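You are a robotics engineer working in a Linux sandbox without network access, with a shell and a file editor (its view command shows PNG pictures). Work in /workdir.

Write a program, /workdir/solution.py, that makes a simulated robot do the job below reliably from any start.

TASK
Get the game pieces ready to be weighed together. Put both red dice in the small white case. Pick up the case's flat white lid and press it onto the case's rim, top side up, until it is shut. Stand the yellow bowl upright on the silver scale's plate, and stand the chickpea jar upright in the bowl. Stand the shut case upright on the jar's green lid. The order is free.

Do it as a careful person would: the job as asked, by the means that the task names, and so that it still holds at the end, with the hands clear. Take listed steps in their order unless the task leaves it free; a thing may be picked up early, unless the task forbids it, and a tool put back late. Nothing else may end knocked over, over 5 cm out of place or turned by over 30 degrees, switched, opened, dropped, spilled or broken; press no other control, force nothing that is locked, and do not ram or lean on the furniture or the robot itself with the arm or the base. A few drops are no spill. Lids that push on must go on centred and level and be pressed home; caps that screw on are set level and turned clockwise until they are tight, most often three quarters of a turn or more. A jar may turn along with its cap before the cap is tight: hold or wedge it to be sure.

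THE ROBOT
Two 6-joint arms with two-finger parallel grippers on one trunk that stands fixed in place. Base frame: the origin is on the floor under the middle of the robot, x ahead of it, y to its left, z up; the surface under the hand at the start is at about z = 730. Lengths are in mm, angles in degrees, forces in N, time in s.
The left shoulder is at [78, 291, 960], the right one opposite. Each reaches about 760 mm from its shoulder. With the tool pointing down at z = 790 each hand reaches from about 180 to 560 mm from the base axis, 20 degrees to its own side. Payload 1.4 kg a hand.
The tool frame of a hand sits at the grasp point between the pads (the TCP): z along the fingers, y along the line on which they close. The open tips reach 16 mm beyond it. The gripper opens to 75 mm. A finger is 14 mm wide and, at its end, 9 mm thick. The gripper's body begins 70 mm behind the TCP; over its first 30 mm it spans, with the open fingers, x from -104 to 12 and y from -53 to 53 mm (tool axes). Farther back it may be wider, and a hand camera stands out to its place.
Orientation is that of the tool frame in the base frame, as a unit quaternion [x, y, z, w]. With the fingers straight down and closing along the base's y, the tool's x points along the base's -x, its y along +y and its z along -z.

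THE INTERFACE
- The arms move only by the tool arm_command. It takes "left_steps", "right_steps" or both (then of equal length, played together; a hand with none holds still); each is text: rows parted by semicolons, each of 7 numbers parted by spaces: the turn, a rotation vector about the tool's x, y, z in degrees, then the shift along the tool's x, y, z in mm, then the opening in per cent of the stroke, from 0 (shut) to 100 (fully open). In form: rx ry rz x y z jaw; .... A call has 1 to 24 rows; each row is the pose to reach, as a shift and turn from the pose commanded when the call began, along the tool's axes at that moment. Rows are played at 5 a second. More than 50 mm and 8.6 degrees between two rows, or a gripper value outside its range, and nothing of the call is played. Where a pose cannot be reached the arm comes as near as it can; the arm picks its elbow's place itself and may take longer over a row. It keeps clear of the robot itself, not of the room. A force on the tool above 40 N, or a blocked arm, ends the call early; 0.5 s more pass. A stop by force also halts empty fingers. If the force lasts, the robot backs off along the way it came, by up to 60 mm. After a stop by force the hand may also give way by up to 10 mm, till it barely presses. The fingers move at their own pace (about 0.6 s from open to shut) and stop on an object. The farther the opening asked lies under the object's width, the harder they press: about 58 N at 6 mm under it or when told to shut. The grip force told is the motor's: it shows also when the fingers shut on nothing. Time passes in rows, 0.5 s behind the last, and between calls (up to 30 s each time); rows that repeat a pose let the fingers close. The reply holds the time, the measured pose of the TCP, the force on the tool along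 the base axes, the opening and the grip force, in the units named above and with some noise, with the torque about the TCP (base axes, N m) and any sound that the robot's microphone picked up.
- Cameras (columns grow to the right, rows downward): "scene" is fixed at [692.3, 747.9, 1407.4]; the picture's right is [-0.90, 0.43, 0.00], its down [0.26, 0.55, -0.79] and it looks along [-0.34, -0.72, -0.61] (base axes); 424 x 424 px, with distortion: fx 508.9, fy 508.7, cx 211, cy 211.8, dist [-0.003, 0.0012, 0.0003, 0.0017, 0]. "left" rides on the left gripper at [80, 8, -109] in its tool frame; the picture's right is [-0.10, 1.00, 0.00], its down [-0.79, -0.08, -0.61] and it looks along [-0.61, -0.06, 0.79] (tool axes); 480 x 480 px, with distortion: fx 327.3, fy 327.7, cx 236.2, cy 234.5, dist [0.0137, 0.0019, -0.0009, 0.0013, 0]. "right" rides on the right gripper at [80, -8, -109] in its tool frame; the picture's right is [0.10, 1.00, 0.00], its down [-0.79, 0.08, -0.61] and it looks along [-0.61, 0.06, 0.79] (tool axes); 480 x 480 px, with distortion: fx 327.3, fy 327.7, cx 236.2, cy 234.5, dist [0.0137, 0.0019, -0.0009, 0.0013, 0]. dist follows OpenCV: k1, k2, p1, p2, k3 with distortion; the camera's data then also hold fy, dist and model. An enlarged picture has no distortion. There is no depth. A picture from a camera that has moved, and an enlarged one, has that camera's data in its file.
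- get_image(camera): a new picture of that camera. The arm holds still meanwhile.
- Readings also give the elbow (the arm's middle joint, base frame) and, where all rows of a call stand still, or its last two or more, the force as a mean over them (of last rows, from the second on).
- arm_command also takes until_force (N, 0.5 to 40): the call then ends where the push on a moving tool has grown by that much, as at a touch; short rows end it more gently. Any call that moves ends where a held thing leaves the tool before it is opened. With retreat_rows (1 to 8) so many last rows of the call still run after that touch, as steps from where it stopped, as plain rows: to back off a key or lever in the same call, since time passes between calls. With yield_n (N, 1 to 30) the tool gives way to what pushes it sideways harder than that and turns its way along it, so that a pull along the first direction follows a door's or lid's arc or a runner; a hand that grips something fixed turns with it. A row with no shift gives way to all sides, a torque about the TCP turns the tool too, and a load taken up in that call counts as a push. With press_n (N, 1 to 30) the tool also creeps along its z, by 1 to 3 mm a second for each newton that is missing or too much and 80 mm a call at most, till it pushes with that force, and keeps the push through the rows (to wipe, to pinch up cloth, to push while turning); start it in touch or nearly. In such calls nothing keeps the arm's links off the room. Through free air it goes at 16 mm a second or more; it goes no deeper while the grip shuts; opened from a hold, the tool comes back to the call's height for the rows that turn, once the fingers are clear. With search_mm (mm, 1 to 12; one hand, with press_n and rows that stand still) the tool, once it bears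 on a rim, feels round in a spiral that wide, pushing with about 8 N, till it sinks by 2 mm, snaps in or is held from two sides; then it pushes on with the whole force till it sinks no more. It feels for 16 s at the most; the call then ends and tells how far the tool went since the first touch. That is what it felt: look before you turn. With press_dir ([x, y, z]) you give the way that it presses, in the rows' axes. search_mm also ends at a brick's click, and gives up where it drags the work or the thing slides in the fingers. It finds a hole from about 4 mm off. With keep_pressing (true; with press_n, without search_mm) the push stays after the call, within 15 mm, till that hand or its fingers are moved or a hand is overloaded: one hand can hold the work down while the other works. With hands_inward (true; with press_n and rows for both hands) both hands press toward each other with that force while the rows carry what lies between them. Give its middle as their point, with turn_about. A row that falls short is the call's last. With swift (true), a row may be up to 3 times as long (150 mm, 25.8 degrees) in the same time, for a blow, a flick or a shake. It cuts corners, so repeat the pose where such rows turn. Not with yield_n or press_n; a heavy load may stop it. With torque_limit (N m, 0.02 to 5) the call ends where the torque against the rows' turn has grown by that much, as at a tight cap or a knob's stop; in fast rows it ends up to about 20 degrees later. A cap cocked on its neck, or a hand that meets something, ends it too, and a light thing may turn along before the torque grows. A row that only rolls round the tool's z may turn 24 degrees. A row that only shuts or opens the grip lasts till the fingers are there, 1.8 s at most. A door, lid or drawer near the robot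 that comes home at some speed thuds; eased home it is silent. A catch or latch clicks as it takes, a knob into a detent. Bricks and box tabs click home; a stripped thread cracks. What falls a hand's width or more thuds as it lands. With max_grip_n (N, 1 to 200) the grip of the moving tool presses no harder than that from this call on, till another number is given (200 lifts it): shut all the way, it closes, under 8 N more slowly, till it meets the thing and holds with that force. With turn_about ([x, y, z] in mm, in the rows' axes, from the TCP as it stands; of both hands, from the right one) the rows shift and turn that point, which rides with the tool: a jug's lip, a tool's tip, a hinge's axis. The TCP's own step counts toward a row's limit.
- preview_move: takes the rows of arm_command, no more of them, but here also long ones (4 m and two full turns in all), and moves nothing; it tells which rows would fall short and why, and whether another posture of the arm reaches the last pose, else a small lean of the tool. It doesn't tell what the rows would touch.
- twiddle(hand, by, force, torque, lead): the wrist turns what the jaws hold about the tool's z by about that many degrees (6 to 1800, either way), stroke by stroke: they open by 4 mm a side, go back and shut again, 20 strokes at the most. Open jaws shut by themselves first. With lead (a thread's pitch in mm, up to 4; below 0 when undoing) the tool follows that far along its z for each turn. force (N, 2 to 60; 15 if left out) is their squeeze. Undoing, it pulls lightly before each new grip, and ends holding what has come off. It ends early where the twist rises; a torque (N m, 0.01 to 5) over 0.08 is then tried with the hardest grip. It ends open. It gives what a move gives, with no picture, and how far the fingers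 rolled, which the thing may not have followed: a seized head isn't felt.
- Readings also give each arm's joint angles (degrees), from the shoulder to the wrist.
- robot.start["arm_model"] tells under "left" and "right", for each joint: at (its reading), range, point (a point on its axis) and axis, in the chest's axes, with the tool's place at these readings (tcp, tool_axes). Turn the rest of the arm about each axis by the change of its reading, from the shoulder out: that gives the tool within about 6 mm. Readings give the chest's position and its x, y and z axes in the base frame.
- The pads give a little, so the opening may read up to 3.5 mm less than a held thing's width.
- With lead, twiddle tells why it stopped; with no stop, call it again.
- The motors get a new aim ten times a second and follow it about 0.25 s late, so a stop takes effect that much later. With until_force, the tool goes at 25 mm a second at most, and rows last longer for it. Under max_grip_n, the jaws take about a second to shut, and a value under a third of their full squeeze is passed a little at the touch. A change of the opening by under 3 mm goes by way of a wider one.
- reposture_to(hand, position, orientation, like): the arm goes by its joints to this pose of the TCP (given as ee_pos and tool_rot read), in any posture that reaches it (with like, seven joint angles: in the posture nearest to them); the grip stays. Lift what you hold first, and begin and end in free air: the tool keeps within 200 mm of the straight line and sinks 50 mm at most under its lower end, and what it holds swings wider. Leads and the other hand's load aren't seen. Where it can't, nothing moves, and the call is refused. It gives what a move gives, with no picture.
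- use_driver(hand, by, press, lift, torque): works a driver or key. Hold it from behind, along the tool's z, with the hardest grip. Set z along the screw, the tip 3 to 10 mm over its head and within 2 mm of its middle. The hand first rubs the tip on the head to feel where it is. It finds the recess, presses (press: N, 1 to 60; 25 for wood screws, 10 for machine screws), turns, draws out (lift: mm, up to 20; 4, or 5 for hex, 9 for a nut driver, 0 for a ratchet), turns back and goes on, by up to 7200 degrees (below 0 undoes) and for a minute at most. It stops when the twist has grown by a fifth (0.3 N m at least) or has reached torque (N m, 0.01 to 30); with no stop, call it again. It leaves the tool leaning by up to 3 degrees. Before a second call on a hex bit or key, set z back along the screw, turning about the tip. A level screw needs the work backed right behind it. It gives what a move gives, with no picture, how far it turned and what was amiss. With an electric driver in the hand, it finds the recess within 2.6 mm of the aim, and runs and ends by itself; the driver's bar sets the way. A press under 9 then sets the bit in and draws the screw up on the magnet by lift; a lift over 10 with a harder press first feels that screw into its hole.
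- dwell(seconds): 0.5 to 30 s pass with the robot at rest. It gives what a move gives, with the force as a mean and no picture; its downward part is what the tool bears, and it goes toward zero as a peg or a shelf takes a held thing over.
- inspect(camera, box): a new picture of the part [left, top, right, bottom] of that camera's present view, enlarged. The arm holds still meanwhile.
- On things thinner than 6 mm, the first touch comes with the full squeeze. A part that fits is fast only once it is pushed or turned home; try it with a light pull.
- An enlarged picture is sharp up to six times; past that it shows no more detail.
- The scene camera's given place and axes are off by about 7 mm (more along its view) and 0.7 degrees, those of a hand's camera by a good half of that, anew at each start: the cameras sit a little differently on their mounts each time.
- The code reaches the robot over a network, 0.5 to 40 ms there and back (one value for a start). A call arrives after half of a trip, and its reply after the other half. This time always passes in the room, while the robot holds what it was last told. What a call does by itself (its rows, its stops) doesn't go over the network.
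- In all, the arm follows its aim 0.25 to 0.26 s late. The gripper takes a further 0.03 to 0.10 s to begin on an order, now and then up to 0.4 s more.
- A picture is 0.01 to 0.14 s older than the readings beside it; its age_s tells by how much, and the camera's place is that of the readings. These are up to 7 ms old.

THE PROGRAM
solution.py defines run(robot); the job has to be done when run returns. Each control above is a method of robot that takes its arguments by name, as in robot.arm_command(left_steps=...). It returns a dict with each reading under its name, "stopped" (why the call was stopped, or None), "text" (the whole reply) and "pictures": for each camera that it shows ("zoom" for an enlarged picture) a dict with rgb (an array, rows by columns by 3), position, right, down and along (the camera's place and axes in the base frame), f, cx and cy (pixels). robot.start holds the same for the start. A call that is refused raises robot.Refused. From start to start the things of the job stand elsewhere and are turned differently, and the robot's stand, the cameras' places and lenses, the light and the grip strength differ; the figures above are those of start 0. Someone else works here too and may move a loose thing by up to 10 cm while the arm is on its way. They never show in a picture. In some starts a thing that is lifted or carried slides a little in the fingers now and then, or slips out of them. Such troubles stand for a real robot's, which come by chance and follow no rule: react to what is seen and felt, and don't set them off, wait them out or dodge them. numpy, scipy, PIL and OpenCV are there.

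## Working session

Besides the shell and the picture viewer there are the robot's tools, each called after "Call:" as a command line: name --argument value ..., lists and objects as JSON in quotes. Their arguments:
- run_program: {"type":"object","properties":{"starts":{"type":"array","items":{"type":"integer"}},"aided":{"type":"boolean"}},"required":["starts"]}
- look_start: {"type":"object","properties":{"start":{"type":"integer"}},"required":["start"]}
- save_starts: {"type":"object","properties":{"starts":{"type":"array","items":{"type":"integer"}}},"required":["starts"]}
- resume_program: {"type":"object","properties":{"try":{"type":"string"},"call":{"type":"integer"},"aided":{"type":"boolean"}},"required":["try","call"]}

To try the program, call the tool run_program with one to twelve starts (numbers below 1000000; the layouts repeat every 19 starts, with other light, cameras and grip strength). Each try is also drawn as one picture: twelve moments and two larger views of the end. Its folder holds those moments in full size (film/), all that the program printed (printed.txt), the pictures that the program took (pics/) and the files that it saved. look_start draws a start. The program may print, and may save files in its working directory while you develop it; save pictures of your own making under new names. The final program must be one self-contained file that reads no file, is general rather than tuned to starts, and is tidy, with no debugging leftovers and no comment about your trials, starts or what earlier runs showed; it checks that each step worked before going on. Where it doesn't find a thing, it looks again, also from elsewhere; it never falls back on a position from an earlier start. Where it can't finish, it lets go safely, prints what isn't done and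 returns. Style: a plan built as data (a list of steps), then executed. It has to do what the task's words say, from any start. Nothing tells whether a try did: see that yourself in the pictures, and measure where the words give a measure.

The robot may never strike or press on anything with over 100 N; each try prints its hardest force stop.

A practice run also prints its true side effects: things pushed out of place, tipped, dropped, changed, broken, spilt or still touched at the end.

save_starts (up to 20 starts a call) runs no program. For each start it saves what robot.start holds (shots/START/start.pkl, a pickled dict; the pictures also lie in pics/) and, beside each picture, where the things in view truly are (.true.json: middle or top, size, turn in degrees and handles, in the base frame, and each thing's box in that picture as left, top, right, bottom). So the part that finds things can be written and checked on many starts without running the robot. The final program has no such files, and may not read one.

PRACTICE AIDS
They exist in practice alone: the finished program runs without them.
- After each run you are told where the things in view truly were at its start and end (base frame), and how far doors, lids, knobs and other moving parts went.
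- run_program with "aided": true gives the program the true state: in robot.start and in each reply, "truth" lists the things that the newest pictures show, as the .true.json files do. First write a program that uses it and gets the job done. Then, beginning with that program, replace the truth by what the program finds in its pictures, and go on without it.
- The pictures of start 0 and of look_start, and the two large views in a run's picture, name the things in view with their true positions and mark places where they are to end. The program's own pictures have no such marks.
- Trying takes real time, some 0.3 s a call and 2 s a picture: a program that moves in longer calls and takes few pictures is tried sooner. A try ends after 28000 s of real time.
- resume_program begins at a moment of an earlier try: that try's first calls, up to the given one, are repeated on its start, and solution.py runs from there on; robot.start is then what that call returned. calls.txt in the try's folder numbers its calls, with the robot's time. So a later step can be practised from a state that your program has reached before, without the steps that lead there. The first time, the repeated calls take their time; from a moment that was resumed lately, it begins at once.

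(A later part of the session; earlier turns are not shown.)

```bash
cd /workdir; cat src/60_arm.py src/75_grips.py
```

```text
# ---------------------------------------------------------------- moving an arm

FULL_OPENING = 75.0
SLANT = tool_pose([0, 0, 0], 0, 60)[:3, :3]
CLEAR_HEIGHT, SHOULDER_RADIUS = 1000.0, 105.0
RAISED_CHANGES = sorted(itertools.product([30, 60, *range(0, -200, -15)], [0, 10, 20, 30, 45]),
                        key=lambda change: abs(change[0]) + 8 * change[1])
SOUNDS = ("snap",)
BEARING = 4.0            # N upward on the tool that friction alone does not give


class Trouble(Exception):
    """A move, a grip or a look did not go as planned."""


class Missing(Trouble):
    """A thing is to be seen from nowhere."""


class Room:
    """The table, the robot's beam and the things as obstacles for one hand and what it holds."""

    def __init__(self, belief, opening, load=None, skip=()):
        self.points, self.margins = hand_skin(opening)
        if load is not None:
            shape, frame = load
            carried = apply(frame, np.vstack([edge.points[::3] for edge in shape.edges]))
            self.points = np.vstack([self.points, carried])
            self.margins = np.r_[self.margins, np.zeros(len(carried))]
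        self.things = [(inverse(belief.pose(name)), thing.shape) for name, thing in belief.things.items()
                       if thing.frame is not None and not thing.holder and name not in skip]

    def clearance(self, points, margins):
        """How far some points keep from the things, beyond their margins."""
        least, margins = np.inf, np.broadcast_to(margins, len(points))
        for view, shape in self.things:
            local = apply(view, points)
            near = (np.hypot(local[:, 0], local[:, 1]) < shape.radius + 45) & (local[:, 2] < shape.height + 45)
            if near.any():
                for planes in shape.hulls:
                    outside = (local[near] @ planes[:, :3].T + planes[:, 3]).max(1)
                    least = min(least, (outside - margins[near]).min())
        return least

    def gap(self, hand, slack=0.0):
        """The least gap left at this pose of the hand; the table's and the beam's count for `slack` more."""
        points = apply(hand, self.points)
        return min((points[:, 2] - TABLE - self.margins).min() + slack, beam_gap(points) + slack,
                   self.clearance(points, self.margins))


class Arm:
    """Brings one tool to true poses. `aim` is the pose last commanded, in the motors' own terms."""

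    def __init__(self, robot, belief, side):
        self.robot, self.belief, self.side, self.chain = robot, belief, side, belief.chains[side]
        self.aim, self.opening, self.force = belief.readings[side], FULL_OPENING, np.zeros(3)
        self.load, self.heard = None, []

    def pose(self):
        return self.belief.pose(self.side)

    def width(self):
        return self.belief.openings[self.side]

    def holds(self, width):
        return abs(self.width() - width) < 5 and self.width() > 1.0

    def room(self, skip=()):
        load = None
        if self.load:
            load = self.belief.things[self.load].shape, inverse(self.pose()) @ self.belief.pose(self.load)
        return Room(self.belief, self.width(), load, skip)

    def polar(self, frame):
        """A pose as reach, bearing, height, yaw off the bearing, and lean."""
        offset = frame[:3, 3] - self.chain.points[0]
        bearing, yaw = heading(offset), heading(frame[:3, 1]) - 90
        lean = unturn(turn(-UP * yaw) @ frame[:3, :3] @ SLANT.T)
        return np.r_[np.hypot(*offset[:2]), bearing, frame[2, 3], wrapped(yaw - bearing), lean]

    def framed(self, polar):
        reach, bearing, height, yaw = polar[:4]
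        place = self.chain.points[0] + turn(UP * bearing) @ [reach, 0, 0]
        return pose(turn(UP * (bearing + yaw)) @ turn(polar[4:]) @ SLANT, [place[0], place[1], height])

    def leant(self, frame, angle):
        """The pose made less steep in the plane of the arm."""
        return nudged(frame, np.r_[0, 0, 0, turn(UP * heading(frame[:3, 3] - self.chain.points[0])) @ [0, -angle, 0]])

    def allows(self, joints, bend):
        """Whether the robot takes these angles with the elbow still bent by so many degrees, and other margins alike."""
        if joints is None or not bend < joints[2] < 160 or self.chain.room(joints) < bend / 4:
            return False
        outline = apply(self.chain.pose(joints), HAND_OUTLINE)
        shoulder_gap = np.linalg.norm(outline - self.chain.points[0], axis=1).min() - SHOULDER_RADIUS
        return min(beam_gap(outline) - BEAM_MARGIN, shoulder_gap) > bend / 4

    def reaches(self, frame, bend=14):
        """Whether the tool gets to a true pose."""
        joints = self.chain.solve(shifted(frame, -self.belief.footings[self.side][:3] @ self.belief.state))
        return joints is not None and self.allows(joints - self.belief.part((self.side, "offset")), bend)

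    def eased(self, aim):
        """An aim made just so much less steep as the arm's length and the wrist's range demand."""
        for angle in np.arange(0, 30, 0.75):
            joints = self.chain.solve(self.leant(aim, angle))
            if joints is not None and joints[2] > 6 and joints[3] < self.chain.range[3, 1] - 1:
                return self.leant(aim, angle)
        return aim

    def awkwardness(self, frame):
        reach, _, _, yaw = self.polar(frame)[:4]
        return (yaw / 22) ** 2 + (max(0, reach - 420) / 40) ** 2 / 2 + (max(0, 260 - reach) / 30) ** 2

    def can_place(self, frame, rise, room, bend):
        above = shifted(frame, UP * rise * bend / 36)
        return self.reaches(frame, bend) and self.reaches(above, bend) and room.gap(frame, 10) > 5

    def between(self, start, end, step):
        """Poses from one to another that swing round the shoulder and keep a carried thing level."""
        first, last = self.polar(start), self.polar(end)
        change = last - first
        length = norm([change[0], np.radians(change[1]) * max(first[0], last[0]), change[2]])
        angle = abs(change[1] + change[3]) + norm(change[4:])
        count = int(max(length / step, angle / min(7.5, step / 4))) + 1
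        return [self.framed(first + change * k / count) for k in range(1, count + 1)]

    def play(self, aims):
        way = [self.aim]
        for aim in aims:
            last, twist = way[-1], twist_between(way[-1], self.eased(aim))
            count = int(norm(twist[3:]) / 8) + 1
            way += [nudged(last, twist * k / count) for k in range(1, count + 1)]
        for first in range(1, len(way), 24):
            part = way[first:first + 24]
            steps = [inverse(self.aim) @ aim for aim in part]
            rows = [(*unturn(step[:3, :3]), *step[:3, 3], 100 * self.opening / FULL_OPENING) for step in steps]
            text = ";".join(" ".join(f"{value:.2f}" for value in row) for row in rows)
            reply = self.robot.arm_command(**{self.side + "_steps": text})
            self.belief.read(reply)
            self.aim, self.force = part[-1], np.array(reply[self.side + "_ft_force"])
            self.heard += [sound for sound in SOUNDS if sound in str(reply.get("heard"))]
            debug.heard(reply)
            if reply["stopped"] or "out of reach" in reply["text"]:
                self.aim = self.belief.readings[self.side]
                raise Trouble(reply["stopped"] or "a pose is out of reach")

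    def nudge(self, twist, step=8, rests=1):
        count = int(max(norm(twist[:3]) / step, norm(twist[3:]) / min(7.5, step / 2))) + 1
        aims = [nudged(self.aim, twist * k / count) for k in range(1, count + 1)]
        self.play(aims + aims[-1:] * rests)

    def miss(self, goal):
        """The twist by which the reading has to change for the tool to be at a true pose."""
        return twist_between(self.belief.readings[self.side], self.belief.reading_for(self.side, goal))

    def settle(self, goal, tolerance, step=8):
        """Corrects the aim until the tool rests within some mm of a pose; tells whether it does."""
        gain = 1.0
        for _ in range(9):
            miss = self.miss(goal)
            if norm(miss[:3] * [1, 1, 0.7]) < tolerance and norm(miss[3:]) < 0.4 + 0.4 * tolerance:
                return True
            if self.force[2] > BEARING and miss[2] < 0:
                return False
            self.nudge(miss * gain, step)
            gain = 0.8
        return False

    def grip(self, opening):
        rows = 2 + int(abs(opening - self.width()) / 25)
        self.opening = opening
        self.play([self.aim] * rows)

    def free(self, corners, room, lane):
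        """Whether a way through true poses keeps 20 mm clear; for a lane at each end, nearly as clear as that end."""
        ends = [(end[:3, 3], room.gap(end) - 3) for end in (self.pose(), corners[-1])]
        stops = [self.belief.readings[self.side]] + [self.belief.reading_for(self.side, corner) for corner in corners]
        for start, end in zip(stops, stops[1:]):
            for aim in map(self.eased, self.between(start, end, 25)):
                joints = self.chain.solve(aim, stretch=True)
                frame = self.belief.hand_at(self.side, aim, joints)[0]
                wanted = min(20, *(gap + max(0, norm(frame[:3, 3] - place) - lane) / 5 for place, gap in ends))
                if room.gap(frame) < wanted or norm((aim - stops[0])[:3, 3]) > 30 and not self.allows(joints, 3):
                    return False
        return True

    def route(self, goal, room):
        """Corner poses of a free way to a pose: straight there, or else over the obstacles."""
        start = self.pose()
        for lane, height in itertools.product((0, 90), [None, *np.arange(max(start[2, 3], goal[2, 3]), 1130, 25)]):
            corners = [goal] if height is None else [self.raised(start, height), self.raised(goal, height), goal]
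            if self.free(corners, room, lane):
                return corners
        raise Trouble("there is no free way")

    def raised(self, frame, height):
        """The pose at another height, drawn in, put out or less steep as far as the arm demands."""
        polar = self.polar(frame)
        polar[2] = height
        for reach, angle in RAISED_CHANGES:
            result = self.leant(self.framed(polar + reach * np.eye(7)[0]), angle)
            if self.reaches(result, 20):
                return result
        return self.framed(polar)

    def follow(self, corners):
        """Passes through true poses in free air, keeping the lead that makes up for a load's weight."""
        lead = twist_between(self.belief.readings[self.side], self.aim) * (self.belief.payloads[self.side] > 0.1)
        aims = [self.aim]
        for corner in corners:
            aim = nudged(self.belief.reading_for(self.side, corner), lead)
            aims += self.between(aims[-1], aim, 28 if self.load else 45)
        self.play(aims[1:] + aims[-1:] * 2)

    def travel(self, goal):
        self.follow(self.route(goal, self.room()))

    def lower(self, goal):
        """Creeps down to a pose, correcting sideways, until it is there or something stops it."""
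        gaps = [-self.miss(goal)[2]]
        while gaps[-1] > 0.7 and self.force[2] < BEARING and len(gaps) < 25:
            if len(gaps) > 3 and gaps[-1] < 8 and gaps[-4] - gaps[-1] < 1.2:
                break
            step = 0.6 * self.miss(goal)
            step[2] = -np.clip(0.4 * gaps[-1], 2.5, 10)
            self.nudge(step, 4)
            gaps.append(-self.miss(goal)[2])
        debug("   lower", len(gaps), self.miss(goal), self.force)

    def bear(self, force, sound=None):
        """Presses straight down, harder and harder, up to a force or until a sound is heard."""
        start = self.belief.readings[self.side][2, 3]
        for _ in range(int(force / 2) + 6):
            if self.force[2] > force or sound in self.heard or self.belief.readings[self.side][2, 3] < start - 12:
                break
            aimed, lead = self.chain.solve(self.aim, True), self.chain.give(self.belief.joints[self.side], -2 * UP)
            self.nudge(twist_between(self.chain.pose(aimed), self.chain.pose(aimed + lead)), 5)
        debug("   bear", _, round(start - self.belief.readings[self.side][2, 3], 1), self.force, self.heard)

    def relax(self):
        """Aims at the pose that the tool has, so that it springs nowhere when the fingers move."""
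        self.nudge(twist_between(self.aim, self.belief.readings[self.side]), 10, 2)

    def lift_off(self):
        """Raises the fingertips just clear of what they touch."""
        self.relax()
        level = self.belief.readings[self.side]
        for _ in range(10):
            miss = twist_between(self.belief.readings[self.side], level)
            if miss[2] < -0.7:
                return
            self.nudge(np.r_[0.6 * miss[:2], 2.5, 0.6 * miss[3:]])

    def rise(self):
        """Goes straight up over all that stands on the table."""
        start = self.pose()
        if start[2, 3] < CLEAR_HEIGHT - 20:
            self.follow([self.raised(start, height) for height in np.linspace(start[2, 3], CLEAR_HEIGHT, 4)[1:]])
# ---------------------------------------------------------------- grips

# frame: the tool in the thing's axes; way: the direction of the approach in tool axes; depth: how
# far the tips pass the thing's top; width: what the shut fingers should read.
Grasp = namedtuple("Grasp", "frame way depth opening width cost")
PAD = np.array([-2.0, 0.0, 10.0])


def level_grasps(height, clearance, sides, pitches, spare, depth):
    """Grips with the fingers closing level; `sides` lists each azimuth with the width across it."""
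    result = []
    for azimuth, width, cost in sides:
        for pitch in pitches:
            frame = tool_pose([0, 0, 0], azimuth, pitch)
            frame = shifted(frame, UP * height - apply(frame, PAD))
            frame = shifted(frame, UP * max(0, clearance - apply(frame, FINGER[0])[:, 2].min()))
            result.append(Grasp(frame, UP, depth, min(width + spare, FULL_OPENING), width, cost + abs(90 - pitch) / 2))
    return result


def rim_grasps():
    """Grips on the bowl's wall, one finger inside, leaning along the rim by various angles."""
    result = []
    for azimuth in range(0, 360, 15):
        for flip in (0, 180):
            for lean in (0, 15, 30, 42, 50, 56):
                wall = pose(turn([-17, 0, 0]) @ turn([0, 0, flip]), [0, 63.0, 41.0])
                slope = tool_pose([0, 0, 0], 0, 90 - lean)
                frame = upright([0, 0, 0], azimuth) @ wall @ shifted(slope, -apply(slope, PAD))
                result.append(Grasp(frame, -slope[2, :3], 24, 42, 4, lean / 2))
    return result


STEEP, ANY_PITCH = (120, 110, 100, 90, 82, 74, 66, 58, 50), (110, 100, 90, 80, 70, 60, 50, 42, 35, 29, 23, 18)
LID_SIDES = [(0, 39, 0), (180, 39, 0), (90, 55, 8), (270, 55, 8)]
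GRASPS = {
    "die": level_grasps(8, 4.0, [(a, 16, abs(wrapped(a, 90))) for a in range(0, 360, 15)], STEEP, 24, 15),
    "lid": level_grasps(4, 0.5, LID_SIDES, STEEP, 22, 10),
    "bowl": rim_grasps(),
    "jar": level_grasps(104, 0, [(a, 57, 0) for a in range(0, 360, 15)], ANY_PITCH, 30, 38),
    "shut case": level_grasps(58, 0, LID_SIDES, ANY_PITCH[:-2], 24, 38) + level_grasps(68, 0, LID_SIDES, [23], 24, 38),
}


def backed(frame, way, distance):
    return frame @ pose(None, -distance * np.asarray(way))
```

```bash
cd /workdir; cat src/80_job.py
```

```text
# ---------------------------------------------------------------- the job

THINGS = {"bowl": "bowl", "jar": "jar", "scale": "scale", "case": "case", "lid": "lid", "die 1": "die", "die 2": "die"}
MASSES = {"bowl": 0.2, "jar": 0.35}
STAND_OFF = 45
FREE_IN_GRIP, GRIP_DOUBT = [1, 0, 1, 0, 1, 0], [2, 1, 2.5, 2.5, 3, 4]          # in tool axes
# Where a hand goes to look about: reach, bearing, azimuth (both toward its own side) and pitch.
OUTLOOKS = [(270, -10, -15, 70), (270, 10, 20, 88), (270, -25, -70, 88), (270, 20, 55, 70), (400, 0, 0, 75),
            (400, -20, -50, 70)]
# A place for a thing: what it stands on (None for the table), the poses on that which will do, and
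# how high above them the thing is brought in.
Seat = namedtuple("Seat", "support frames rise")


class Job:
    """Finds, fetches and sets down the things."""

    def __init__(self, robot):
        self.belief = Belief(robot.start, THINGS)
        self.eyes = Eyes(robot, self.belief)
        self.arms = {side: Arm(robot, self.belief, side) for side in SIDES}
        self.working, self.grasp, self.ground, self.failed = None, None, [], []
        self.heights, self.packed, self.unfound = dict.fromkeys(THINGS, TABLE), set(), set()
        for side in SIDES:
            self.belief.sight(self.eyes.views[side], side)

    # ---- finding things

    def park(self, arm):
        sign = SIDES[arm.side]
        arm.travel(tool_pose([260, 440 * sign, CLEAR_HEIGHT], 30 * sign, 80))

    def use(self, arm):
        """Makes way for one arm."""
        for other in self.arms.values():
            if other is not arm and self.working in (None, other):
                other.rise()
                self.park(other)
        self.working = arm

    def outlooks(self):
        """Yields new pictures from all cameras, then from one place after another."""
        first = [self.working.side] if self.working else []
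        for camera in dict.fromkeys([*first, "scene", *SIDES]):
            yield self.eyes.picture(camera)
        carrier = next((arm for arm in self.arms.values() if arm.load), None)
        for arm in self.arms.values():
            arm.rise()
            if arm is carrier:
                arm.travel(arm.framed(np.r_[380, 30 * SIDES[arm.side], arm.polar(arm.pose())[2], 0,
                                            arm.polar(arm.pose())[4:]]))
            else:
                self.park(arm)
        yield self.eyes.picture("scene")
        for arm in self.arms.values():
            sign = SIDES[arm.side]
            for reach, bearing, azimuth, pitch in OUTLOOKS if arm is not carrier else ():
                self.working = self.working if carrier else arm
                place = arm.framed(np.r_[reach, bearing * sign, CLEAR_HEIGHT, 0, 0, 0, 0])[:3, 3]
                arm.travel(tool_pose(place, azimuth * sign, pitch))
                yield self.eyes.picture(arm.side)
            if arm is not carrier:
                self.park(arm)

    def survey(self):
        """Finds all the things, and ties the hands' cameras to them."""
        self.find(THINGS, itertools.chain([self.eyes.views["scene"]], self.outlooks()))
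        for side in SIDES:
            self.eyes.look(side)

    def review(self):
        """Checks the things against a new picture of the scene, and finds again any that has moved or is lost."""
        belief, picture = self.belief, self.eyes.picture("scene")
        for name, verdict in self.eyes.study(picture).items():
            if verdict == 0 and not belief.things[name].holder and not self.eyes.look("scene", name).get(name):
                saved = belief.snapshot()
                belief.forget(name)
                if not self.discover(name, picture):
                    belief.restore(saved)
        debug.stale()
        self.find([name for name in THINGS if name not in self.unfound])

    def discover(self, name, picture):
        if not any(self.eyes.search(name, picture, height) for height in {TABLE, self.heights[name]}):
            return False
        thing, place = self.belief.things[name], self.belief.pose(name)[:3, 3]
        if thing.last_place is not None and norm(place - thing.last_place) < 10:
            thing.plausible = max(0.85 * thing.plausible, 0.3)          # it was there, but hard to see
        self.heights[name] = place[2]
        self.ground.append(place[:2])
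        self.unfound.discard(name)
        debug("found", name, picture.camera, self.belief.pose(name)[:3, 3])
        return True

    def find(self, names, outlooks=None):
        """Searches for those of the things whose place is not known."""
        missing = [name for name in names if name and name not in self.belief.known() and name not in self.packed]
        outlooks = outlooks or self.outlooks()
        while missing:
            picture = next(outlooks, None)
            if picture is None:
                self.unfound.update(missing)
                raise Missing("can't find the " + " and the ".join(missing))
            self.eyes.study(picture)
            missing = [name for name in missing if not self.discover(name, picture)]

    def lose(self, name):
        self.belief.forget(name)
        raise Trouble(f"the {name} is not where it was")

    # ---- choosing an arm and a grip

    def goals(self, seat):
        support = self.belief.pose(seat.support) if seat.support else np.eye(4)
        return [support @ frame for frame in seat.frames]

    def placings(self, arm, local, seat):
        """The hand's poses that bring a thing, held at `local`, to a seat; the easiest first."""
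        grip, result = inverse(local), []
        for k, goal in enumerate(self.goals(seat)):
            hand = goal @ grip
            if abs(hand[2, 1] - grip[2, 1]) < 0.12:
                result.append((arm.awkwardness(hand) + tilt(seat.frames[k]) / 2, k, hand))
        return sorted(result, key=lambda placing: placing[:2])

    def misgivings(self, name, arm, grasp):
        """A cost on grips like those that have failed on this thing."""
        return 30 * sum(norm(twist_between(grasp.frame, frame)[3:]) < 25
                        for thing, side, frame in self.failed if (thing, side) == (name, arm.side))

    def choose(self, name, frame, seat):
        """The easiest arm and grip that take a thing from a pose to a seat, or None."""
        grasps = GRASPS[self.belief.things[name].kind]
        picks = [(grasp.cost + arm.awkwardness(frame @ grasp.frame) + self.misgivings(name, arm, grasp), arm, grasp)
                 for arm in self.arms.values() for grasp in grasps]
        picks = sorted((pick for pick in picks if pick[0] < 130), key=lambda pick: pick[0])
        rooms = {opening: [Room(self.belief, opening, None, skip) for skip in ([name], [name, seat.support])]
                 for opening in {grasp.opening for grasp in grasps}}
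        best = (np.inf, None)
        for (bend, strain), (cost, arm, grasp) in itertools.product(((36, 0), (28, 15), (20, 50)), picks):
            if cost + strain < best[0]:
                hand, (here, there) = frame @ grasp.frame, rooms[grasp.opening]
                start = backed(hand, grasp.way, grasp.depth + STAND_OFF)
                if all(arm.reaches(stop, bend) for stop in (hand, start, shifted(hand, 30 * UP))) \
                        and min(here.gap(hand, 10), here.gap(start, 10)) > 5:
                    for more, _, end in self.placings(arm, inverse(grasp.frame), seat)[:10]:
                        if cost + strain + more < best[0] and arm.can_place(end, seat.rise, there, bend):
                            best = (cost + strain + more, (arm, grasp))
        return best[1]

    def rests(self, name):
        """Yields free seats on the table, among the places where things have been seen to stand."""
        shape, outline = self.belief.things[name].shape, ConvexHull(self.ground, qhull_options="QJ").equations
        others = Room(self.belief, 0, None, [name])
        places = [np.array([x, y, TABLE]) for x in range(280, 640, 20) for y in range(-460, 480, 20)]
        taken = []
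        for place in sorted(places, key=lambda p: norm(p[:2] - [460, 0])):
            if (outline[:, :2] @ place[:2] + outline[:, 2]).max() < 10 - shape.radius / 2 \
                    and all(norm(place - other) > 60 for other in taken) \
                    and others.clearance(place + circle(shape.radius, 10, steps=16), 0) > 20 \
                    and others.clearance(place + circle(shape.radius / 2, 10, steps=8), 0) > 20:
                taken.append(place)
                if not shape.period:
                    yield Seat(None, [upright(place, yaw) for yaw in range(0, 360, 10)], 35)
                for yaw in range(0, shape.period, 45):
                    yield Seat(None, [upright(place, yaw + more) for more in range(0, 360, shape.period)], 35)

    # ---- fetching and setting down

    def fetch(self, name, seat):
        """Gets a thing into a hand that can bring it to a seat, by way of the table if need be."""
        if self.belief.things[name].holder:
            return
        self.put_away()
        choice = self.choose(name, self.belief.pose(name), seat)
        if choice is None:
            for rest in itertools.islice(self.rests(name), 24):
                first = self.choose(name, self.goals(rest)[0], seat) and self.choose(name, self.belief.pose(name), rest)
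                if first:
                    self.pick(name, *first)
                    self.set_down(rest)
                    raise Trouble(f"the {name} needed another grip")
            raise Trouble(f"no grip takes the {name} to the {seat.support}")
        self.pick(name, *choice)

    def pick(self, name, arm, grasp):
        belief = self.belief
        debug("pick", name, arm.side, arm.polar(belief.pose(name) @ grasp.frame))
        self.use(arm)
        self.grasp = grasp

        def goal(distance):
            return backed(belief.pose(name) @ grasp.frame, grasp.way, distance)

        def aim():
            if not self.eyes.look(arm.side, name)[name]:
                self.failed.pop()
                self.lose(name)

        self.failed.append((name, arm.side, grasp.frame))
        arm.grip(grasp.opening)
        arm.travel(goal(grasp.depth + STAND_OFF))
        aim()
        arm.settle(goal(grasp.depth + 14), 3, 12)
        aim()
        arm.settle(goal(grasp.depth + 12), 2)
        arm.settle(goal(0), 1.5, 6)
        debug("  at grasp", arm.miss(goal(0)), arm.force)
        debug.truth(name)
        if name == "lid":
            arm.bear(BEARING)
        if norm(arm.miss(goal(0))[:3]) > 9:
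            raise Trouble(f"the fingers did not get round the {name}")
        if arm.force[2] > BEARING and grasp.depth < 20:
            belief.touch(arm.side, TABLE)
        if arm.force[2] > 3:
            arm.lift_off()
        arm.grip(0)
        debug("  width", arm.width())
        if not arm.holds(grasp.width):
            self.lose(name)
        planned = inverse(grasp.frame)
        slid = twist_between(planned, inverse(arm.pose()) @ belief.pose(name)) * FREE_IN_GRIP
        belief.put(name, arm.pose() @ nudged(planned, slid), GRIP_DOUBT, arm.side)
        arm.load, belief.payloads[arm.side] = name, MASSES.get(name, 0.0)
        lifted = shifted(arm.pose(), 35 * UP)
        arm.settle(lifted, 5)
        self.eyes.look(arm.side, name)
        debug.truth(name)
        if not arm.holds(grasp.width):
            raise Trouble(f"the {name} slipped out")
        self.failed.pop()

    def vantage(self, arm, name, around):
        """A pose near another, with the same lean, from which the hand's camera sees a thing well."""
        belief, room, saved = self.belief, arm.room(), self.belief.snapshot()
        ahead = turn(UP * (heading(around[:3, 1]) - 90))
        shifts = [ahead @ [-back, side, up] for back in (0, 50, 100, 150) for side in (0, 55, -55, 110, -110)
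                  for up in (0, 45)]
        best = (-1, around)
        for shift in sorted(shifts, key=norm):
            frame = shifted(around, shift)
            if best[0] < 0.6 - norm(shift) / 800 and arm.reaches(frame) and room.gap(frame) > 15:
                belief.suppose(arm.side, frame)
                merit = min(belief.share(self.eyes.views[arm.side], name), 0.6) - norm(shift) / 800
                best = max(best, (merit, frame), key=lambda b: b[0])
        belief.restore(saved)
        return best[1]

    def bring(self, seat):
        """Carries the held thing over a seat; gives a function for the hand's pose some mm above it."""
        belief, arm = self.belief, self.working
        name = arm.load

        def local():
            return inverse(arm.pose()) @ belief.pose(name)

        room = Room(belief, arm.width(), None, [seat.support])
        way = next((k for bend, angle in ((30, 0), (18, 0), (8, 0), (8, 4))
                    for _, k, hand in self.placings(arm, local(), seat)
                    if arm.can_place(arm.leant(hand, angle), seat.rise, room, bend)), None)
        if way is None:
            self.failed.append((name, arm.side, self.grasp.frame))
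            self.put_away()
            raise Trouble(f"the {name} can't get there as it is held")

        def goal(height):
            return shifted(self.goals(seat)[way] @ inverse(local()), UP * height)

        if seat.support:
            arm.travel(self.vantage(arm, seat.support, goal(seat.rise)))
            if not (self.eyes.look(arm.side, seat.support, name)[seat.support]
                    or self.eyes.look("scene", seat.support).get(seat.support)):
                self.lose(seat.support)
        arm.travel(goal(seat.rise))
        return goal

    def home_in(self, goal, seat, height, tolerance):
        """Settles the held thing some mm over its seat, by a fresh look at both."""
        arm = self.working
        names = [name for name in (seat.support, arm.load) if name]
        arm.settle(goal(height + 3), 2.5)
        verdicts = {**self.eyes.look("scene", *names), **{
            name: verdict for name, verdict in self.eyes.look(arm.side, *names).items() if verdict is not None}}
        if not arm.holds(self.grasp.width):
            raise Trouble(f"the {arm.load} slipped out")
        if verdicts.get(seat.support) == 0 and not self.eyes.look("scene", seat.support).get(seat.support):
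            arm.settle(goal(seat.rise), 5)
            self.lose(seat.support)
        arm.settle(goal(height), tolerance)
        debug.truth(*names)

    def let_go(self, opening):
        """Opens the hand, and gives the name and pose of what it held."""
        arm = self.working
        name, frame = arm.load, self.belief.pose(arm.load)
        arm.load, self.belief.payloads[arm.side] = None, 0.0
        self.belief.forget(name)
        arm.grip(opening)
        return name, frame

    def withdraw(self):
        arm, grasp = self.working, self.grasp
        start = arm.pose()
        arm.settle(backed(start, grasp.way, grasp.depth + 8), 6, 7)
        arm.settle(backed(start, grasp.way, grasp.depth + STAND_OFF), 15, 20)

    def set_down(self, seat):
        """Stands the held thing on a seat and draws the hand back."""
        arm, goal = self.working, self.bring(seat)
        self.home_in(goal, seat, 16, 1.5)
        arm.lower(goal(0))
        arm.bear(3)
        debug.truth(arm.load)
        if abs(arm.miss(goal(0))[2]) > 12:
            arm.settle(goal(seat.rise), 5)
            raise Trouble(f"the {arm.load} did not come down where it should")
        arm.relax()
        name, frame = self.let_go(self.grasp.opening)
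        self.heights[name] = self.goals(seat)[0][2, 3]
        self.belief.put(name, upright([*frame[:2, 3], self.heights[name]], heading(frame[:3, 0])), 4 * STANDING)
        self.withdraw()
        debug.truth(name)

    def put_away(self):
        """Stands whatever is held on any free part of the table."""
        arm = self.working
        if arm is None or not arm.load:
            return None
        local, room = inverse(arm.pose()) @ self.belief.pose(arm.load), Room(self.belief, arm.width())
        for rest in self.rests(arm.load):
            if any(arm.can_place(hand, rest.rise, room, 30) for _, _, hand in self.placings(arm, local, rest)):
                return self.set_down(rest)
        raise Trouble(f"there is no room for the {arm.load}")

    def recover(self):
        """Frees an empty hand from wherever it was stopped."""
        arm = self.working
        if arm is None or arm.load and arm.holds(self.grasp.width):
            return
        arm.relax()
        if arm.load:
            self.let_go(arm.width())
        if arm.pose()[2, 3] < CLEAR_HEIGHT - 20:
            arm.grip(self.grasp.opening)
            self.withdraw()

    def confirm(self, name, support):
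        """Sights a thing on its support, free to lean; it counts as lost if no camera shows it there."""
        belief, arm = self.belief, self.working
        belief.loosen(name, [2, 2, 1.5, 3, 3, 2])
        seen = self.eyes.look(arm.side, support, name)[name]
        seen = self.eyes.look("scene", support, name).get(name) or seen
        if not seen:
            arm.travel(self.vantage(arm, name, shifted(arm.pose(), 30 * UP)))
            seen = self.eyes.look(arm.side, support, name)[name]
        if not seen:
            self.lose(name)
```

```bash
cd /workdir; cat src/90_plan.py src/70_eyes.py; cat dev/t_plan.py dev/dg.sh
```

```text
# ---------------------------------------------------------------- the steps

# Where a thing is to stand on its support, how high it is brought in, and how far off it may end.
Stand = namedtuple("Stand", "place rise leeway")
STANDS = {"bowl": Stand(PLATE_MIDDLE, 40, 44), "jar": Stand(UP * BOWL_FLOOR, 75, 12), "case": Stand(UP * JAR_HEIGHT, 32, 12)}


def turned_seats(place, step):
    return [upright(place, yaw) for yaw in range(0, 360, step)]


def put_die_in(job, name, support):
    """Lets a die go just over the case's mouth, the fingers staying out of it; then it may lie nowhere else."""
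    leans = [np.zeros(3)] + [axis * lean for axis in np.eye(3)[:2] for lean in (-30, -15, 15, 30)]
    seat = Seat(support, [frame @ pose(turn(lean)) @ pose(None, -8 * UP) for lean in leans
                          for frame in turned_seats(UP * (CASE_HEIGHT + 10), 90)], 40)
    job.fetch(name, seat)
    arm, goal = job.working, job.bring(seat)
    job.home_in(goal, seat, 12, 1.5)
    arm.lower(goal(1))
    debug.truth(name, support)
    if norm(arm.miss(goal(0))[:2]) > 4 or not arm.holds(job.grasp.width):
        arm.settle(goal(25), 4)
        raise Trouble(f"the {name} is not over the case's mouth")
    job.packed.add(name)
    job.let_go(arm.width() + 6)
    arm.settle(shifted(arm.pose(), 50 * UP), 8, 10)
    if not job.eyes.look(arm.side, support)[support]:
        job.belief.forget(support)
    if any(job.discover(name, picture) for picture in (job.eyes.views[arm.side], job.eyes.picture("scene"))):
        job.packed.remove(name)
        raise Trouble(f"the {name} lies outside the case")
    debug.truth("die", "case")


def press_lid_on(job, name, support):
    """Sets the lid over the rim and presses until it snaps home."""
    seat = Seat(support, turned_seats(UP * LID_SEAT, 180), 50)
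    job.fetch(name, seat)
    arm, goal = job.working, job.bring(seat)
    arm.settle(goal(32), 2.5)
    job.eyes.look(arm.side, support, name)
    job.home_in(goal, seat, 18, 0.8)
    arm.heard.clear()
    arm.lower(goal(2))
    arm.bear(14, "snap")
    debug.truth(name, support)
    if "snap" not in arm.heard:
        arm.relax()
        arm.settle(goal(30), 4, 6)
        raise Trouble("the lid did not snap home")
    arm.bear(10)
    arm.relax()
    job.packed.add(name)
    job.belief.things[support].kind = "shut case"
    job.belief.loosen(support, 2 * STANDING)
    job.let_go(job.grasp.opening)
    job.withdraw()
    debug.truth(name, support)
    if not job.eyes.look(arm.side, support)[support]:
        job.belief.forget(support)


def stand_on(job, name, support, shift=0):
    """Stands a thing upright on its support, and sees that it stays there."""
    stand = STANDS[name]
    seat = Seat(support, turned_seats(stand.place + shift, 10), stand.rise)
    job.fetch(name, seat)
    job.set_down(seat)
    job.confirm(name, support)
    debug("  stands", (inverse(job.belief.pose(support)) @ job.belief.pose(name))[:3, 3] - stand.place - shift, round(tilt(job.belief.pose(name)), 1))
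    if not stands(job, name, support):
        raise Trouble(f"the {name} stands badly on the {support}")


def stand_on_plate(job, name, support):
    """Uses the plate's middle, or a place a little nearer where the stack would be at arm's length."""
    scale = job.belief.pose(support)
    back = min(((arm.chain.points[0] - apply(scale, PLATE_MIDDLE)) * [1, 1, 0] for arm in job.arms.values()), key=norm)
    stand_on(job, name, support, scale[:3, :3].T @ back / norm(back) * np.clip((norm(back) - 660) / 2, 0, 36))


def stands(job, name, support):
    belief, stand = job.belief, STANDS[name]
    if not {name, support} <= set(belief.known()) or belief.things[name].holder:
        return False
    frame = inverse(belief.pose(support)) @ belief.pose(name)
    miss = frame[:3, 3] - stand.place
    return norm(miss[:2]) < stand.leeway and abs(miss[2]) < 9 and tilt(frame) < 6


def packed(job, name, _):
    return name in job.packed


Step = namedtuple("Step", "words action check thing support after")
PLAN = [
    Step("put the first die in the case", put_die_in, packed, "die 1", "case", ()),
    Step("put the second die in the case", put_die_in, packed, "die 2", "case", ()),
    Step("press the lid onto the case", press_lid_on, packed, "lid", "case", ("die 1", "die 2")),
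    Step("stand the bowl on the scale", stand_on_plate, stands, "bowl", "scale", ()),
    Step("stand the jar in the bowl", stand_on, stands, "jar", "bowl", ("bowl",)),
    Step("stand the case on the jar", stand_on, stands, "case", "jar", ("lid", "bowl", "jar")),
]
ATTEMPTS = 6


def attempt(robot, job, action, *arguments):
    """Runs an action and gives its trouble, if any; it leaves the hands fit to go on."""
    try:
        action(*arguments)
        return None
    except (Trouble, robot.Refused) as trouble:
        print("  trouble:", trouble)
        try:
            job.recover()
        except (Trouble, robot.Refused) as further:
            print("  trouble:", further)
        return trouble


def run(robot):
    job, chances = Job(robot), dict.fromkeys(PLAN, ATTEMPTS)
    attempt(robot, job, job.survey)
    while True:
        attempt(robot, job, job.review)
        done = {step.thing for step in PLAN if step.check(job, step.thing, step.support)}
        due = [step for step in PLAN if step.thing not in done and done.issuperset(step.after) and chances[step] > 0]
        if not due:
            break
        step = min(due, key=lambda step: bool(job.unfound & {step.thing, step.support}))
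        print(step.words)
        trouble = attempt(robot, job, job.find, [step.thing, step.support]) \
            or attempt(robot, job, step.action, job, step.thing, step.support)
        chances[step] -= ATTEMPTS if isinstance(trouble, Missing) else 1
    attempt(robot, job, job.put_away)
    for arm in job.arms.values():
        attempt(robot, job, job.park, arm)
    undone = [step.words for step in PLAN if step.thing not in done]
    print("not done: " + "; ".join(undone) if undone else "the job is done")
# ---------------------------------------------------------------- looking

FOUND_DOUBT = np.array([5, 5, 0.01, 0.01, 0.01, 9])
FINE = ("die", "lid", "case")
RIVAL_YAWS = {"die": (0, 22, 45, 67), "scale": (0, 180)}
HELD_DRIFT = np.array([0.7, 0.2, 0.7, 0.3, 1.0, 0.3])
HELD_SLIDE = np.array([6, 1, 6, 2, 10, 2])


class Eyes:
    """Takes pictures and feeds them to the belief."""

    def __init__(self, robot, belief):
        self.robot, self.belief = robot, belief
        self.views = {camera: Picture(camera, data) for camera, data in robot.start["pictures"].items()}

    def picture(self, camera):
        self.views[camera] = Picture(camera, self.robot.get_image(camera=camera)["pictures"][camera])
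        return self.views[camera]

    def close_up(self, camera, names, margin=12):
        """An enlarged picture of the place where some things are thought to be, if that is in view."""
        view, into, corners = self.views[camera], inverse(self.belief.camera(camera)[0]), []
        for name in names:
            shape = self.belief.things[name].shape
            seen = apply(into @ self.belief.pose(name), UP * shape.height / 2)
            middle = view.project(seen)
            if seen[2] > 40 and 0 < middle.min() and middle.max() < view.size:
                radius = (np.hypot(shape.radius, shape.height / 2) + margin) * view.focus[0] / seen[2]
                corners += [middle - radius, middle + radius]
        if not corners:
            return None
        low, high = np.min(corners, 0), np.max(corners, 0)
        side = int(np.clip((high - low).max(), view.size / 6, view.size - 2))
        left, top = np.clip((low + high - side) / 2, 0, view.size - side).astype(int).tolist()
        reply = self.robot.inspect(camera=camera, box=[left, top, left + side, top + side])
        return Picture(camera, reply["pictures"]["zoom"])

    def recognise(self, picture, name):
        """Sights a thing, allowing for a nudge or a slide in the fingers if it isn't just where it was."""
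        belief, held = self.belief, self.belief.things[name].holder
        belief.loosen(name, HELD_DRIFT if held else 0.25 * STANDING)
        verdict = belief.sight(picture, name, belief.things[name].plausible)
        debug.note(name, verdict)
        if verdict == 0:
            saved = belief.snapshot()
            belief.loosen(name, HELD_SLIDE if held else 7 * STANDING)
            verdict = belief.sight(picture, name, CERTAIN)
            debug.note("(again)", verdict)
            if not verdict:
                belief.restore(saved)
        return verdict

    def study(self, picture, names=None):
        """Sights the known things in a picture, the large ones first; gives each one's verdict."""
        if picture is None:
            return {}
        things = self.belief.things
        names = sorted(names or self.belief.known(), key=lambda name: -things[name].shape.radius)
        verdicts = {name: self.recognise(picture, name) for name in names}
        debug.flush(picture)
        return verdicts

    def look(self, camera, *wanted):
        """Looks with one camera, and closer at small or missed things among the wanted; gives the verdicts."""
        if camera not in SIDES:
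            if not any(self.belief.share(self.views[camera], name) > 0.3 for name in wanted):
                return {}
            return self.study(self.close_up(camera, wanted), wanted)
        verdicts = self.study(self.picture(camera))
        for name in wanted:
            if verdicts[name] == 0 or verdicts[name] and self.belief.things[name].kind in FINE:
                verdicts[name] = self.study(self.close_up(camera, [name]), [name]).get(name) or verdicts[name]
        return verdicts

    def crowded(self, name, frame):
        """Whether another thing already stands at a place."""
        belief, shape = self.belief, self.belief.things[name].shape
        for other in belief.known():
            taken = belief.things[other].shape
            apart = norm((belief.pose(other) - frame)[:2, 3])
            if other != name and not belief.things[other].holder and abs(belief.pose(other)[2, 3] - frame[2, 3]) < 5 \
                    and apart < 0.5 * (shape.radius + taken.radius) + 12:
                return True
        return False

    def search(self, name, picture, height):
        """Looks for a thing all over a picture; a find counts only if a close-up bears it out."""
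        belief, camera, kind = self.belief, picture.camera, self.belief.things[name].kind
        eye, saved = belief.camera(camera)[0], belief.snapshot()
        guesses = red_spots(picture, eye, height) if kind == "die" \
            else candidates(picture, SHAPES[kind], eye, height, belief.screens(camera, name))
        for guess in guesses:
            if self.crowded(name, guess):
                continue
            belief.spot(name, camera, guess, FOUND_DOUBT)
            closer, trials = self.close_up(camera, [name], 20), []
            for yaw in RIVAL_YAWS.get(kind, (0,)) if closer else ():
                belief.restore(saved)
                belief.spot(name, camera, guess @ upright([0, 0, 0], yaw), FOUND_DOUBT)
                trials.append((belief.sight(closer, name) or 0, belief.snapshot()))
                debug.note(f"search {name}", trials[-1][0])
            quality, state = max(trials, key=lambda trial: trial[0], default=(0, saved))
            debug.flush(picture)
            if quality >= CERTAIN:
                belief.restore(state)
                return True
            belief.restore(saved)
        return False
from lib import *
import time,json,types
for s in eval(sys.argv[1]):
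    st=pickle.load(open(f'/workdir/shots/{s}/start.pkl','rb'));J=Job(types.SimpleNamespace(start=st));B=J.belief;t0=time.time();tr=[]
    for f in glob.glob(f'/workdir/shots/{s}/pics/*.true.json'):
        x=json.load(open(f));tr+=[t for t in (x['things'] if isinstance(x,dict) else x) if not any(t['name']==u['name'] and t.get('centre')==u.get('centre') for u in tr)]
    for n,f in truth_poses(tr).items():B.put(n,f,STANDING);J.ground.append(f[:2,3])
    out=[]
    def go(n,seat):
        c=J.choose(n,B.pose(n),seat)
        if not c:
            for k,rest in enumerate(itertools.islice(J.rests(n),24)):
                c=J.choose(n,J.goals(rest)[0],seat);f=c and J.choose(n,B.pose(n),rest)
                if f:out.append(f'RELAY{k}{f[0].side[0]}{rest.frames[0][:2,3]}');B.put(n,J.goals(rest)[0],STANDING);break
            else:out.append(n+' FAIL');return
        a,g=c;p=a.polar(B.pose(n)@g.frame);h=[h for _,k,h in J.placings(a,inverse(g.frame),seat) if a.reaches(h,10)][0];q=a.polar(h)
        out.append(f"{n}:{a.side[0]} p{60+p[5]:.0f} c{g.cost:.0f} {p[0]:.0f}/{p[3]:.0f}>{q[0]:.0f}/{q[3]:.0f} e{a.chain.solve(h,True)[2]:.0f}")
    for d in ('die 1','die 2'):go(d,Seat('case',[f@pose(turn(l))@pose(None,-8*UP) for l in [np.zeros(3)]+[a*l for a in np.eye(3)[:2] for l in (-30,-15,15,30)] for f in turned_seats(UP*81,90)],40));B.forget(d)
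    go('lid',Seat('case',turned_seats(UP*65,180),50));B.forget('lid');B.things['case'].kind='shut case'
    def so(job,n,sup,shift=0):go(n,Seat(sup,turned_seats(STANDS[n].place+shift,10),STANDS[n].rise));B.put(n,B.pose(sup)@upright(STANDS[n].place+shift,0),STANDING)
    import lib;lib.stand_on=so
    stand_on_plate(J,'bowl','scale');so(J,'jar','bowl');so(J,'case','jar')
    print(s,' | '.join(out),round(time.time()-t0),flush=True)
#!/bin/bash
# dg.sh run [from-regex] [lines]
grep -v "^found\|search .*-0\.[0-9]*/[01]\.[0-9]/-1$" /workdir/runs/$1/debug.txt | awk -v p="${2:-put the}" '$0~p{f=1} f' | cut -c1-175 | head -${3:-70}
```

```bash
cd /workdir; cat src/50_belief.py
```

```text
# ---------------------------------------------------------------- what is known, and how well

SCENE_DOUBT = [5, 5, 8, 0.5, 0.5, 0.5]
MOUNT_DOUBT = [3, 3, 3.5, 0.3, 0.3, 0.3]
BASE_DOUBT = [3.5, 3.5, 3.5, 0.3, 0.6, 0.1]
JOINT_DOUBT = [0.6, 0.8, 0.8, 2.5, 1.7, 2.4]
SAG_DOUBT = [0.001, 0.07, 0.1, 0.4, 0.4, 0.4]
PLAY_DOUBT = np.array([0.3, 0.3, 0.3, 0.5, 0.5, 0.5])
TABLE_MIDDLE = np.array([400, 240, TABLE + 60])
PLAUSIBLE, CERTAIN = 0.5, 0.62          # shares of a shape's edge points that a picture must bear out
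STANDING = np.array([1, 1, 0.01, 0.01, 0.01, 1])


class Thing:
    """A thing's pose is in the base frame, or in the tool frame of the hand that holds it."""

    def __init__(self, kind):
        self.kind, self.frame, self.holder = kind, None, None
        self.last_place, self.plausible = None, PLAUSIBLE

    @property
    def shape(self):
        return SHAPES[self.kind]


class Belief:
    """A Kalman filter over the cameras' mounts, the joints' reading errors and the things' poses."""

    def __init__(self, start, things):
        self.things = {name: Thing(kind) for name, kind in things.items()}
        self.chains = {side: Chain(start, side) for side in SIDES}
        doubts = {"scene": SCENE_DOUBT, **{name: np.zeros(6) for name in things}}
        for side in SIDES:
            doubts.update({(side, "mount"): MOUNT_DOUBT, (side, "base"): BASE_DOUBT, (side, "offset"): JOINT_DOUBT,
                           (side, "sag"): SAG_DOUBT, (side, "play"): PLAY_DOUBT})
        self.slots = {key: slice(6 * i, 6 * i + 6) for i, key in enumerate(doubts)}
        self.state = np.zeros(6 * len(doubts))
        self.spread = np.diag(np.concatenate(list(doubts.values())) ** 2.0)
        self.footings = {side: self.footing(side) for side in SIDES}
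        self.joints, self.readings, self.openings = {}, {}, {}
        self.payloads = dict.fromkeys(SIDES, 0.0)
        self.read(start)
        self.scene = Picture("scene", start["pictures"]["scene"]).given
        self.mounts = {side: inverse(self.readings[side]) @ Picture(side, start["pictures"][side]).given
                       for side in SIDES}

    def read(self, reply):
        """Takes in a reply's readings; the joints' play is partly forgotten as they move."""
        for side, chain in self.chains.items():
            joints = np.array(reply[side + "_joint angles"])[MOVING]
            reading = pose(Rotation.from_quat(reply[side + "_tool_rot"]).as_matrix(), reply[side + "_ee_pos"])
            if side in self.joints:
                if np.abs(twist_between(reading, self.readings[side])).max() < 0.25:
                    joints, reading = self.joints[side], self.readings[side]
                moved = np.abs(joints - self.joints[side])
                kept = np.exp(-(moved + 0.3 * moved.max()) / 25)
                slot = self.slots[side, "play"]
                self.state[slot] *= kept
                self.spread[slot] *= kept[:, None]
                self.spread[:, slot] *= kept
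                self.spread[slot, slot] += np.diag(PLAY_DOUBT ** 2 * (1 - kept ** 2))
            self.joints[side], self.readings[side] = joints, reading
            self.openings[side] = reply[side + "_gripper_width"]

    def part(self, key):
        return self.state[self.slots[key]]

    def picker(self, key):
        result = np.zeros((6, len(self.state)))
        result[:, self.slots[key]] = np.eye(6)
        return result

    def joint_errors(self, side, joints):
        """The matrix that gives the true joint angles less the read ones from the state."""
        load = self.chains[side].torques(joints, self.payloads[side])
        return (self.picker((side, "offset")) + self.picker((side, "play"))
                + load[:, None] * self.picker((side, "sag")))

    def footing(self, side):
        """The twist of a whole arm per unit of the state.

        The readings are taken to be about right in the middle of the table, whatever the joints' offsets.
        """
        chain = self.chains[side]
        slope = chain.jacobian(chain.solve(tool_pose(TABLE_MIDDLE * [1, SIDES[side], 1], 0, 90)))
        slope[3:] = 0
        return self.picker((side, "base")) - slope @ self.picker((side, "offset"))

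    def hand_at(self, side, reading, joints):
        """The true pose of a tool at some reading, and its twist per unit of the state."""
        chain, errors = self.chains[side], self.joint_errors(side, joints)
        true = joints + errors @ self.state
        frame = nudged(reading, twist_between(chain.pose(joints), chain.pose(true)))
        slope = lever(frame[:3, 3] - TABLE_MIDDLE * [1, SIDES[side], 1]) @ self.footings[side]
        return nudged(frame, slope @ self.state), slope + chain.jacobian(true) @ errors

    def hand(self, side):
        return self.hand_at(side, self.readings[side], self.joints[side])

    def reading_for(self, side, frame):
        """What the motors read when the tool is truly at this pose."""
        reading = frame
        for _ in range(3):
            joints = self.chains[side].solve(reading, stretch=True)
            reading = nudged(reading, twist_between(self.hand_at(side, reading, joints)[0], frame))
        return reading

    def riding(self, side, local, key):
        hand, slope = self.hand(side)
        frame = hand @ nudged(local, self.part(key))
        return frame, lever(frame[:3, 3] - hand[:3, 3]) @ slope + both(hand[:3, :3]) @ self.picker(key)

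    def camera(self, camera):
        if camera in SIDES:
            return self.riding(camera, self.mounts[camera], (camera, "mount"))
        frame = self.scene @ nudged(np.eye(4), self.part("scene"))
        return frame, both(self.scene[:3, :3]) @ self.picker("scene")

    def target(self, name):
        if name in SIDES:
            return self.hand(name)
        thing = self.things[name]
        if thing.holder:
            return self.riding(thing.holder, thing.frame, name)
        return nudged(thing.frame, self.part(name)), self.picker(name)

    def pose(self, name):
        return self.target(name)[0]

    def relation(self, origin, target):
        """One located frame in the axes of another, with its twist per unit of the state."""
        (base, base_slope), (frame, slope) = origin, target
        slope = both(base[:3, :3].T) @ (slope - lever(frame[:3, 3] - base[:3, 3]) @ base_slope)
        return inverse(base) @ frame, slope

    def doubt(self, name, other):
        """The standard deviations of one pose against another."""
        slope = self.relation(self.target(other), self.target(name))[1]
        return np.sqrt(np.diag(slope @ self.spread @ slope.T))

    def put(self, name, frame, doubt, holder=None):
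        """Starts afresh with a thing at a pose in the base frame."""
        thing, slot = self.things[name], self.slots[name]
        thing.holder, thing.frame = holder, inverse(self.pose(holder)) @ frame if holder else frame
        self.state[slot] = self.spread[slot] = self.spread[:, slot] = 0
        self.spread[slot, slot] = np.diag(np.square(doubt))

    def loosen(self, name, doubt):
        slot = self.slots[name]
        self.spread[slot, slot] += np.diag(np.square(doubt))

    def correct(self, relation, measured, information):
        """Takes in a measured pose; `relation` gives the expected one for the present state."""
        prior = self.state.copy()
        for _ in range(3):
            expected, slope = relation()
            gain = self.spread @ slope.T @ np.linalg.solve(
                np.eye(6) + information @ slope @ self.spread @ slope.T, information)
            self.state = prior + gain @ (twist_between(expected, measured) + slope @ (self.state - prior))
        self.spread -= gain @ slope @ self.spread
        self.spread = (self.spread + self.spread.T) / 2

    def touch(self, side, height):
        """Takes in that a hand's lowest fingertip rests on a level surface."""
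        tips = np.vstack([(FINGER[0] + [0, self.openings[side] / 2, 0]) * [1, sign, 1] for sign in (-1, 1)])
        tip = pose(None, tips[apply(self.pose(side), tips)[:, 2].argmin()])

        def relation():
            hand, slope = self.hand(side)
            return hand @ tip, lever(hand[:3, :3] @ tip[:3, 3]) @ slope

        measured = relation()[0]
        debug("   touch", round(measured[2, 3] - height, 1))
        measured[2, 3] = height
        self.correct(relation, measured, np.diag([0, 0, 1 / 1.5 ** 2, 0, 0, 0]))

    def screens(self, camera, name):
        """Everything that may stand between a camera and the named thing, in camera axes."""
        view, result = inverse(self.camera(camera)[0]), []
        for other, thing in self.things.items():
            if other != name and thing.frame is not None:
                frame = view @ self.pose(other)
                if frame[2, 3] > -thing.shape.radius and not (other == "bowl" and self.in_bowl(name)):
                    result += [Screen(frame, planes, 1.0 if other == "scale" else -0.7) for planes in thing.shape.hulls]
        for side, chain in self.chains.items():
            hand, own = view @ self.pose(side), side == camera
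            held = name in self.things and self.things[name].holder == side
            if name != side:
                result += [Screen(hand @ pose(None, [0, sign * self.openings[side] / 2, 0]), planes,
                                  -1.0 if own or held else -4)
                           for sign, hulls in FINGER_HULLS.items() for planes in hulls]
            result.append(Screen(hand, PALM_HULL, -1 if own else -8))
            if not own:
                result += [Screen(hand, WRIST_HULL, -8), Screen(hand, CAMERA_HULL, -5)]
                _, axes, points = chain.forward(self.joints[side])
                for start, end in (points[1:3], points[2:4]):
                    along = (end - start) / norm(end - start)
                    link = pose(np.column_stack([np.cross(axes[1], along), axes[1], along]), start)
                    result.append(Screen(view @ link, LINK_HULL, -5))
        return result

    def in_bowl(self, name):
        if name not in self.known():
            return False
        place = (self.pose(name) - self.pose("bowl"))[:3, 3]
        return norm(place[:2]) < BOWL_RADIUS and 0 < place[2] < BOWL_HEIGHT

    def expectation(self, camera, name):
        """A thing's shape and pose as a camera should see it, its slope, and what may hide it."""
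        shape = open_fingers(self.openings[name]) if name in SIDES else self.things[name].shape
        return shape, *self.relation(self.camera(camera), self.target(name)), self.screens(camera, name)

    def share(self, picture, name):
        """How much of a thing's outline a camera should have in view."""
        shape, frame, _, screens = self.expectation(picture.camera, name)
        return traces_of(picture, shape, frame, screens, 30)[1]

    def spot(self, name, camera, frame, doubt):
        """Starts afresh with a thing that a camera shows on the ray toward this pose."""
        self.put(name, frame, [150, 150, *doubt[2:]])
        seen = inverse(self.camera(camera)[0]) @ frame
        ray, information = seen[:3, 3] / norm(seen[:3, 3]), np.zeros((6, 6))
        information[:3, :3] = (np.eye(3) - np.outer(ray, ray)) / doubt[0] ** 2
        self.correct(lambda: self.relation(self.camera(camera), self.target(name)), seen, information)

    def sight(self, picture, name, least=PLAUSIBLE):
        """Looks for a thing, or a hand's fingers, where it is expected, and learns from the fit.

        Gives the fit's quality if it is there, 0 if it is not, None if too little of it is in view.
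        """
        shape, frame, slope, screens = self.expectation(picture.camera, name)
        traces, share = traces_of(picture, shape, frame, screens, 30)
        if share < 0.25 or shape.radius * picture.focus[0] / norm(frame[:3, 3]) < 7:
            return None
        per_mm = np.array([3e-4, 3e-4, 0.004 + 4 / shape.radius ** 2])
        floor = np.r_[[0.15, 0.15, 0.4] + norm(frame[:3, 3]) * per_mm, np.full(3, 0.25 + 12 / shape.radius)]
        aim = both(Rotation.align_vectors([frame[:3, 3] / norm(frame[:3, 3])], [UP])[0].as_matrix())
        floor = aim @ np.diag(floor ** 2) @ aim.T
        spread = slope @ self.spread @ slope.T
        fit = fit_shape(picture, shape, frame, spread + floor, screens)
        debug.last = fit, share, -1
        if fit is None or fit.count < 12 or fit.quality < least:
            return 0.0 if share > 0.5 else None
        information = np.linalg.solve(np.eye(6) + fit.information @ floor, fit.information)
        miss = twist_between(frame, fit.frame)
        strain = miss @ np.linalg.solve(np.eye(6) + information @ spread, information) @ miss
        debug.last = fit, share, strain
        if strain > 45:
            return 0.0
        self.correct(lambda: self.relation(self.camera(picture.camera), self.target(name)), fit.frame, information)
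        return fit.quality

    def snapshot(self):
        return copy.deepcopy((self.state, self.spread, self.joints, self.readings,
                              [(thing.frame, thing.holder) for thing in self.things.values()]))

    def restore(self, snapshot):
        self.state, self.spread, self.joints, self.readings, places = copy.deepcopy(snapshot)
        for thing, place in zip(self.things.values(), places):
            thing.frame, thing.holder = place

    def suppose(self, side, frame):
        """Sets an arm as if it stood at a pose, to judge the view from there."""
        self.readings[side] = self.reading_for(side, frame)
        self.joints[side] = self.chains[side].solve(self.readings[side], stretch=True)

    def known(self):
        return [name for name, thing in self.things.items() if thing.frame is not None]

    def forget(self, name):
        thing = self.things[name]
        thing.last_place = None if thing.holder or thing.frame is None else self.pose(name)[:3, 3]
        thing.frame = thing.holder = None
```

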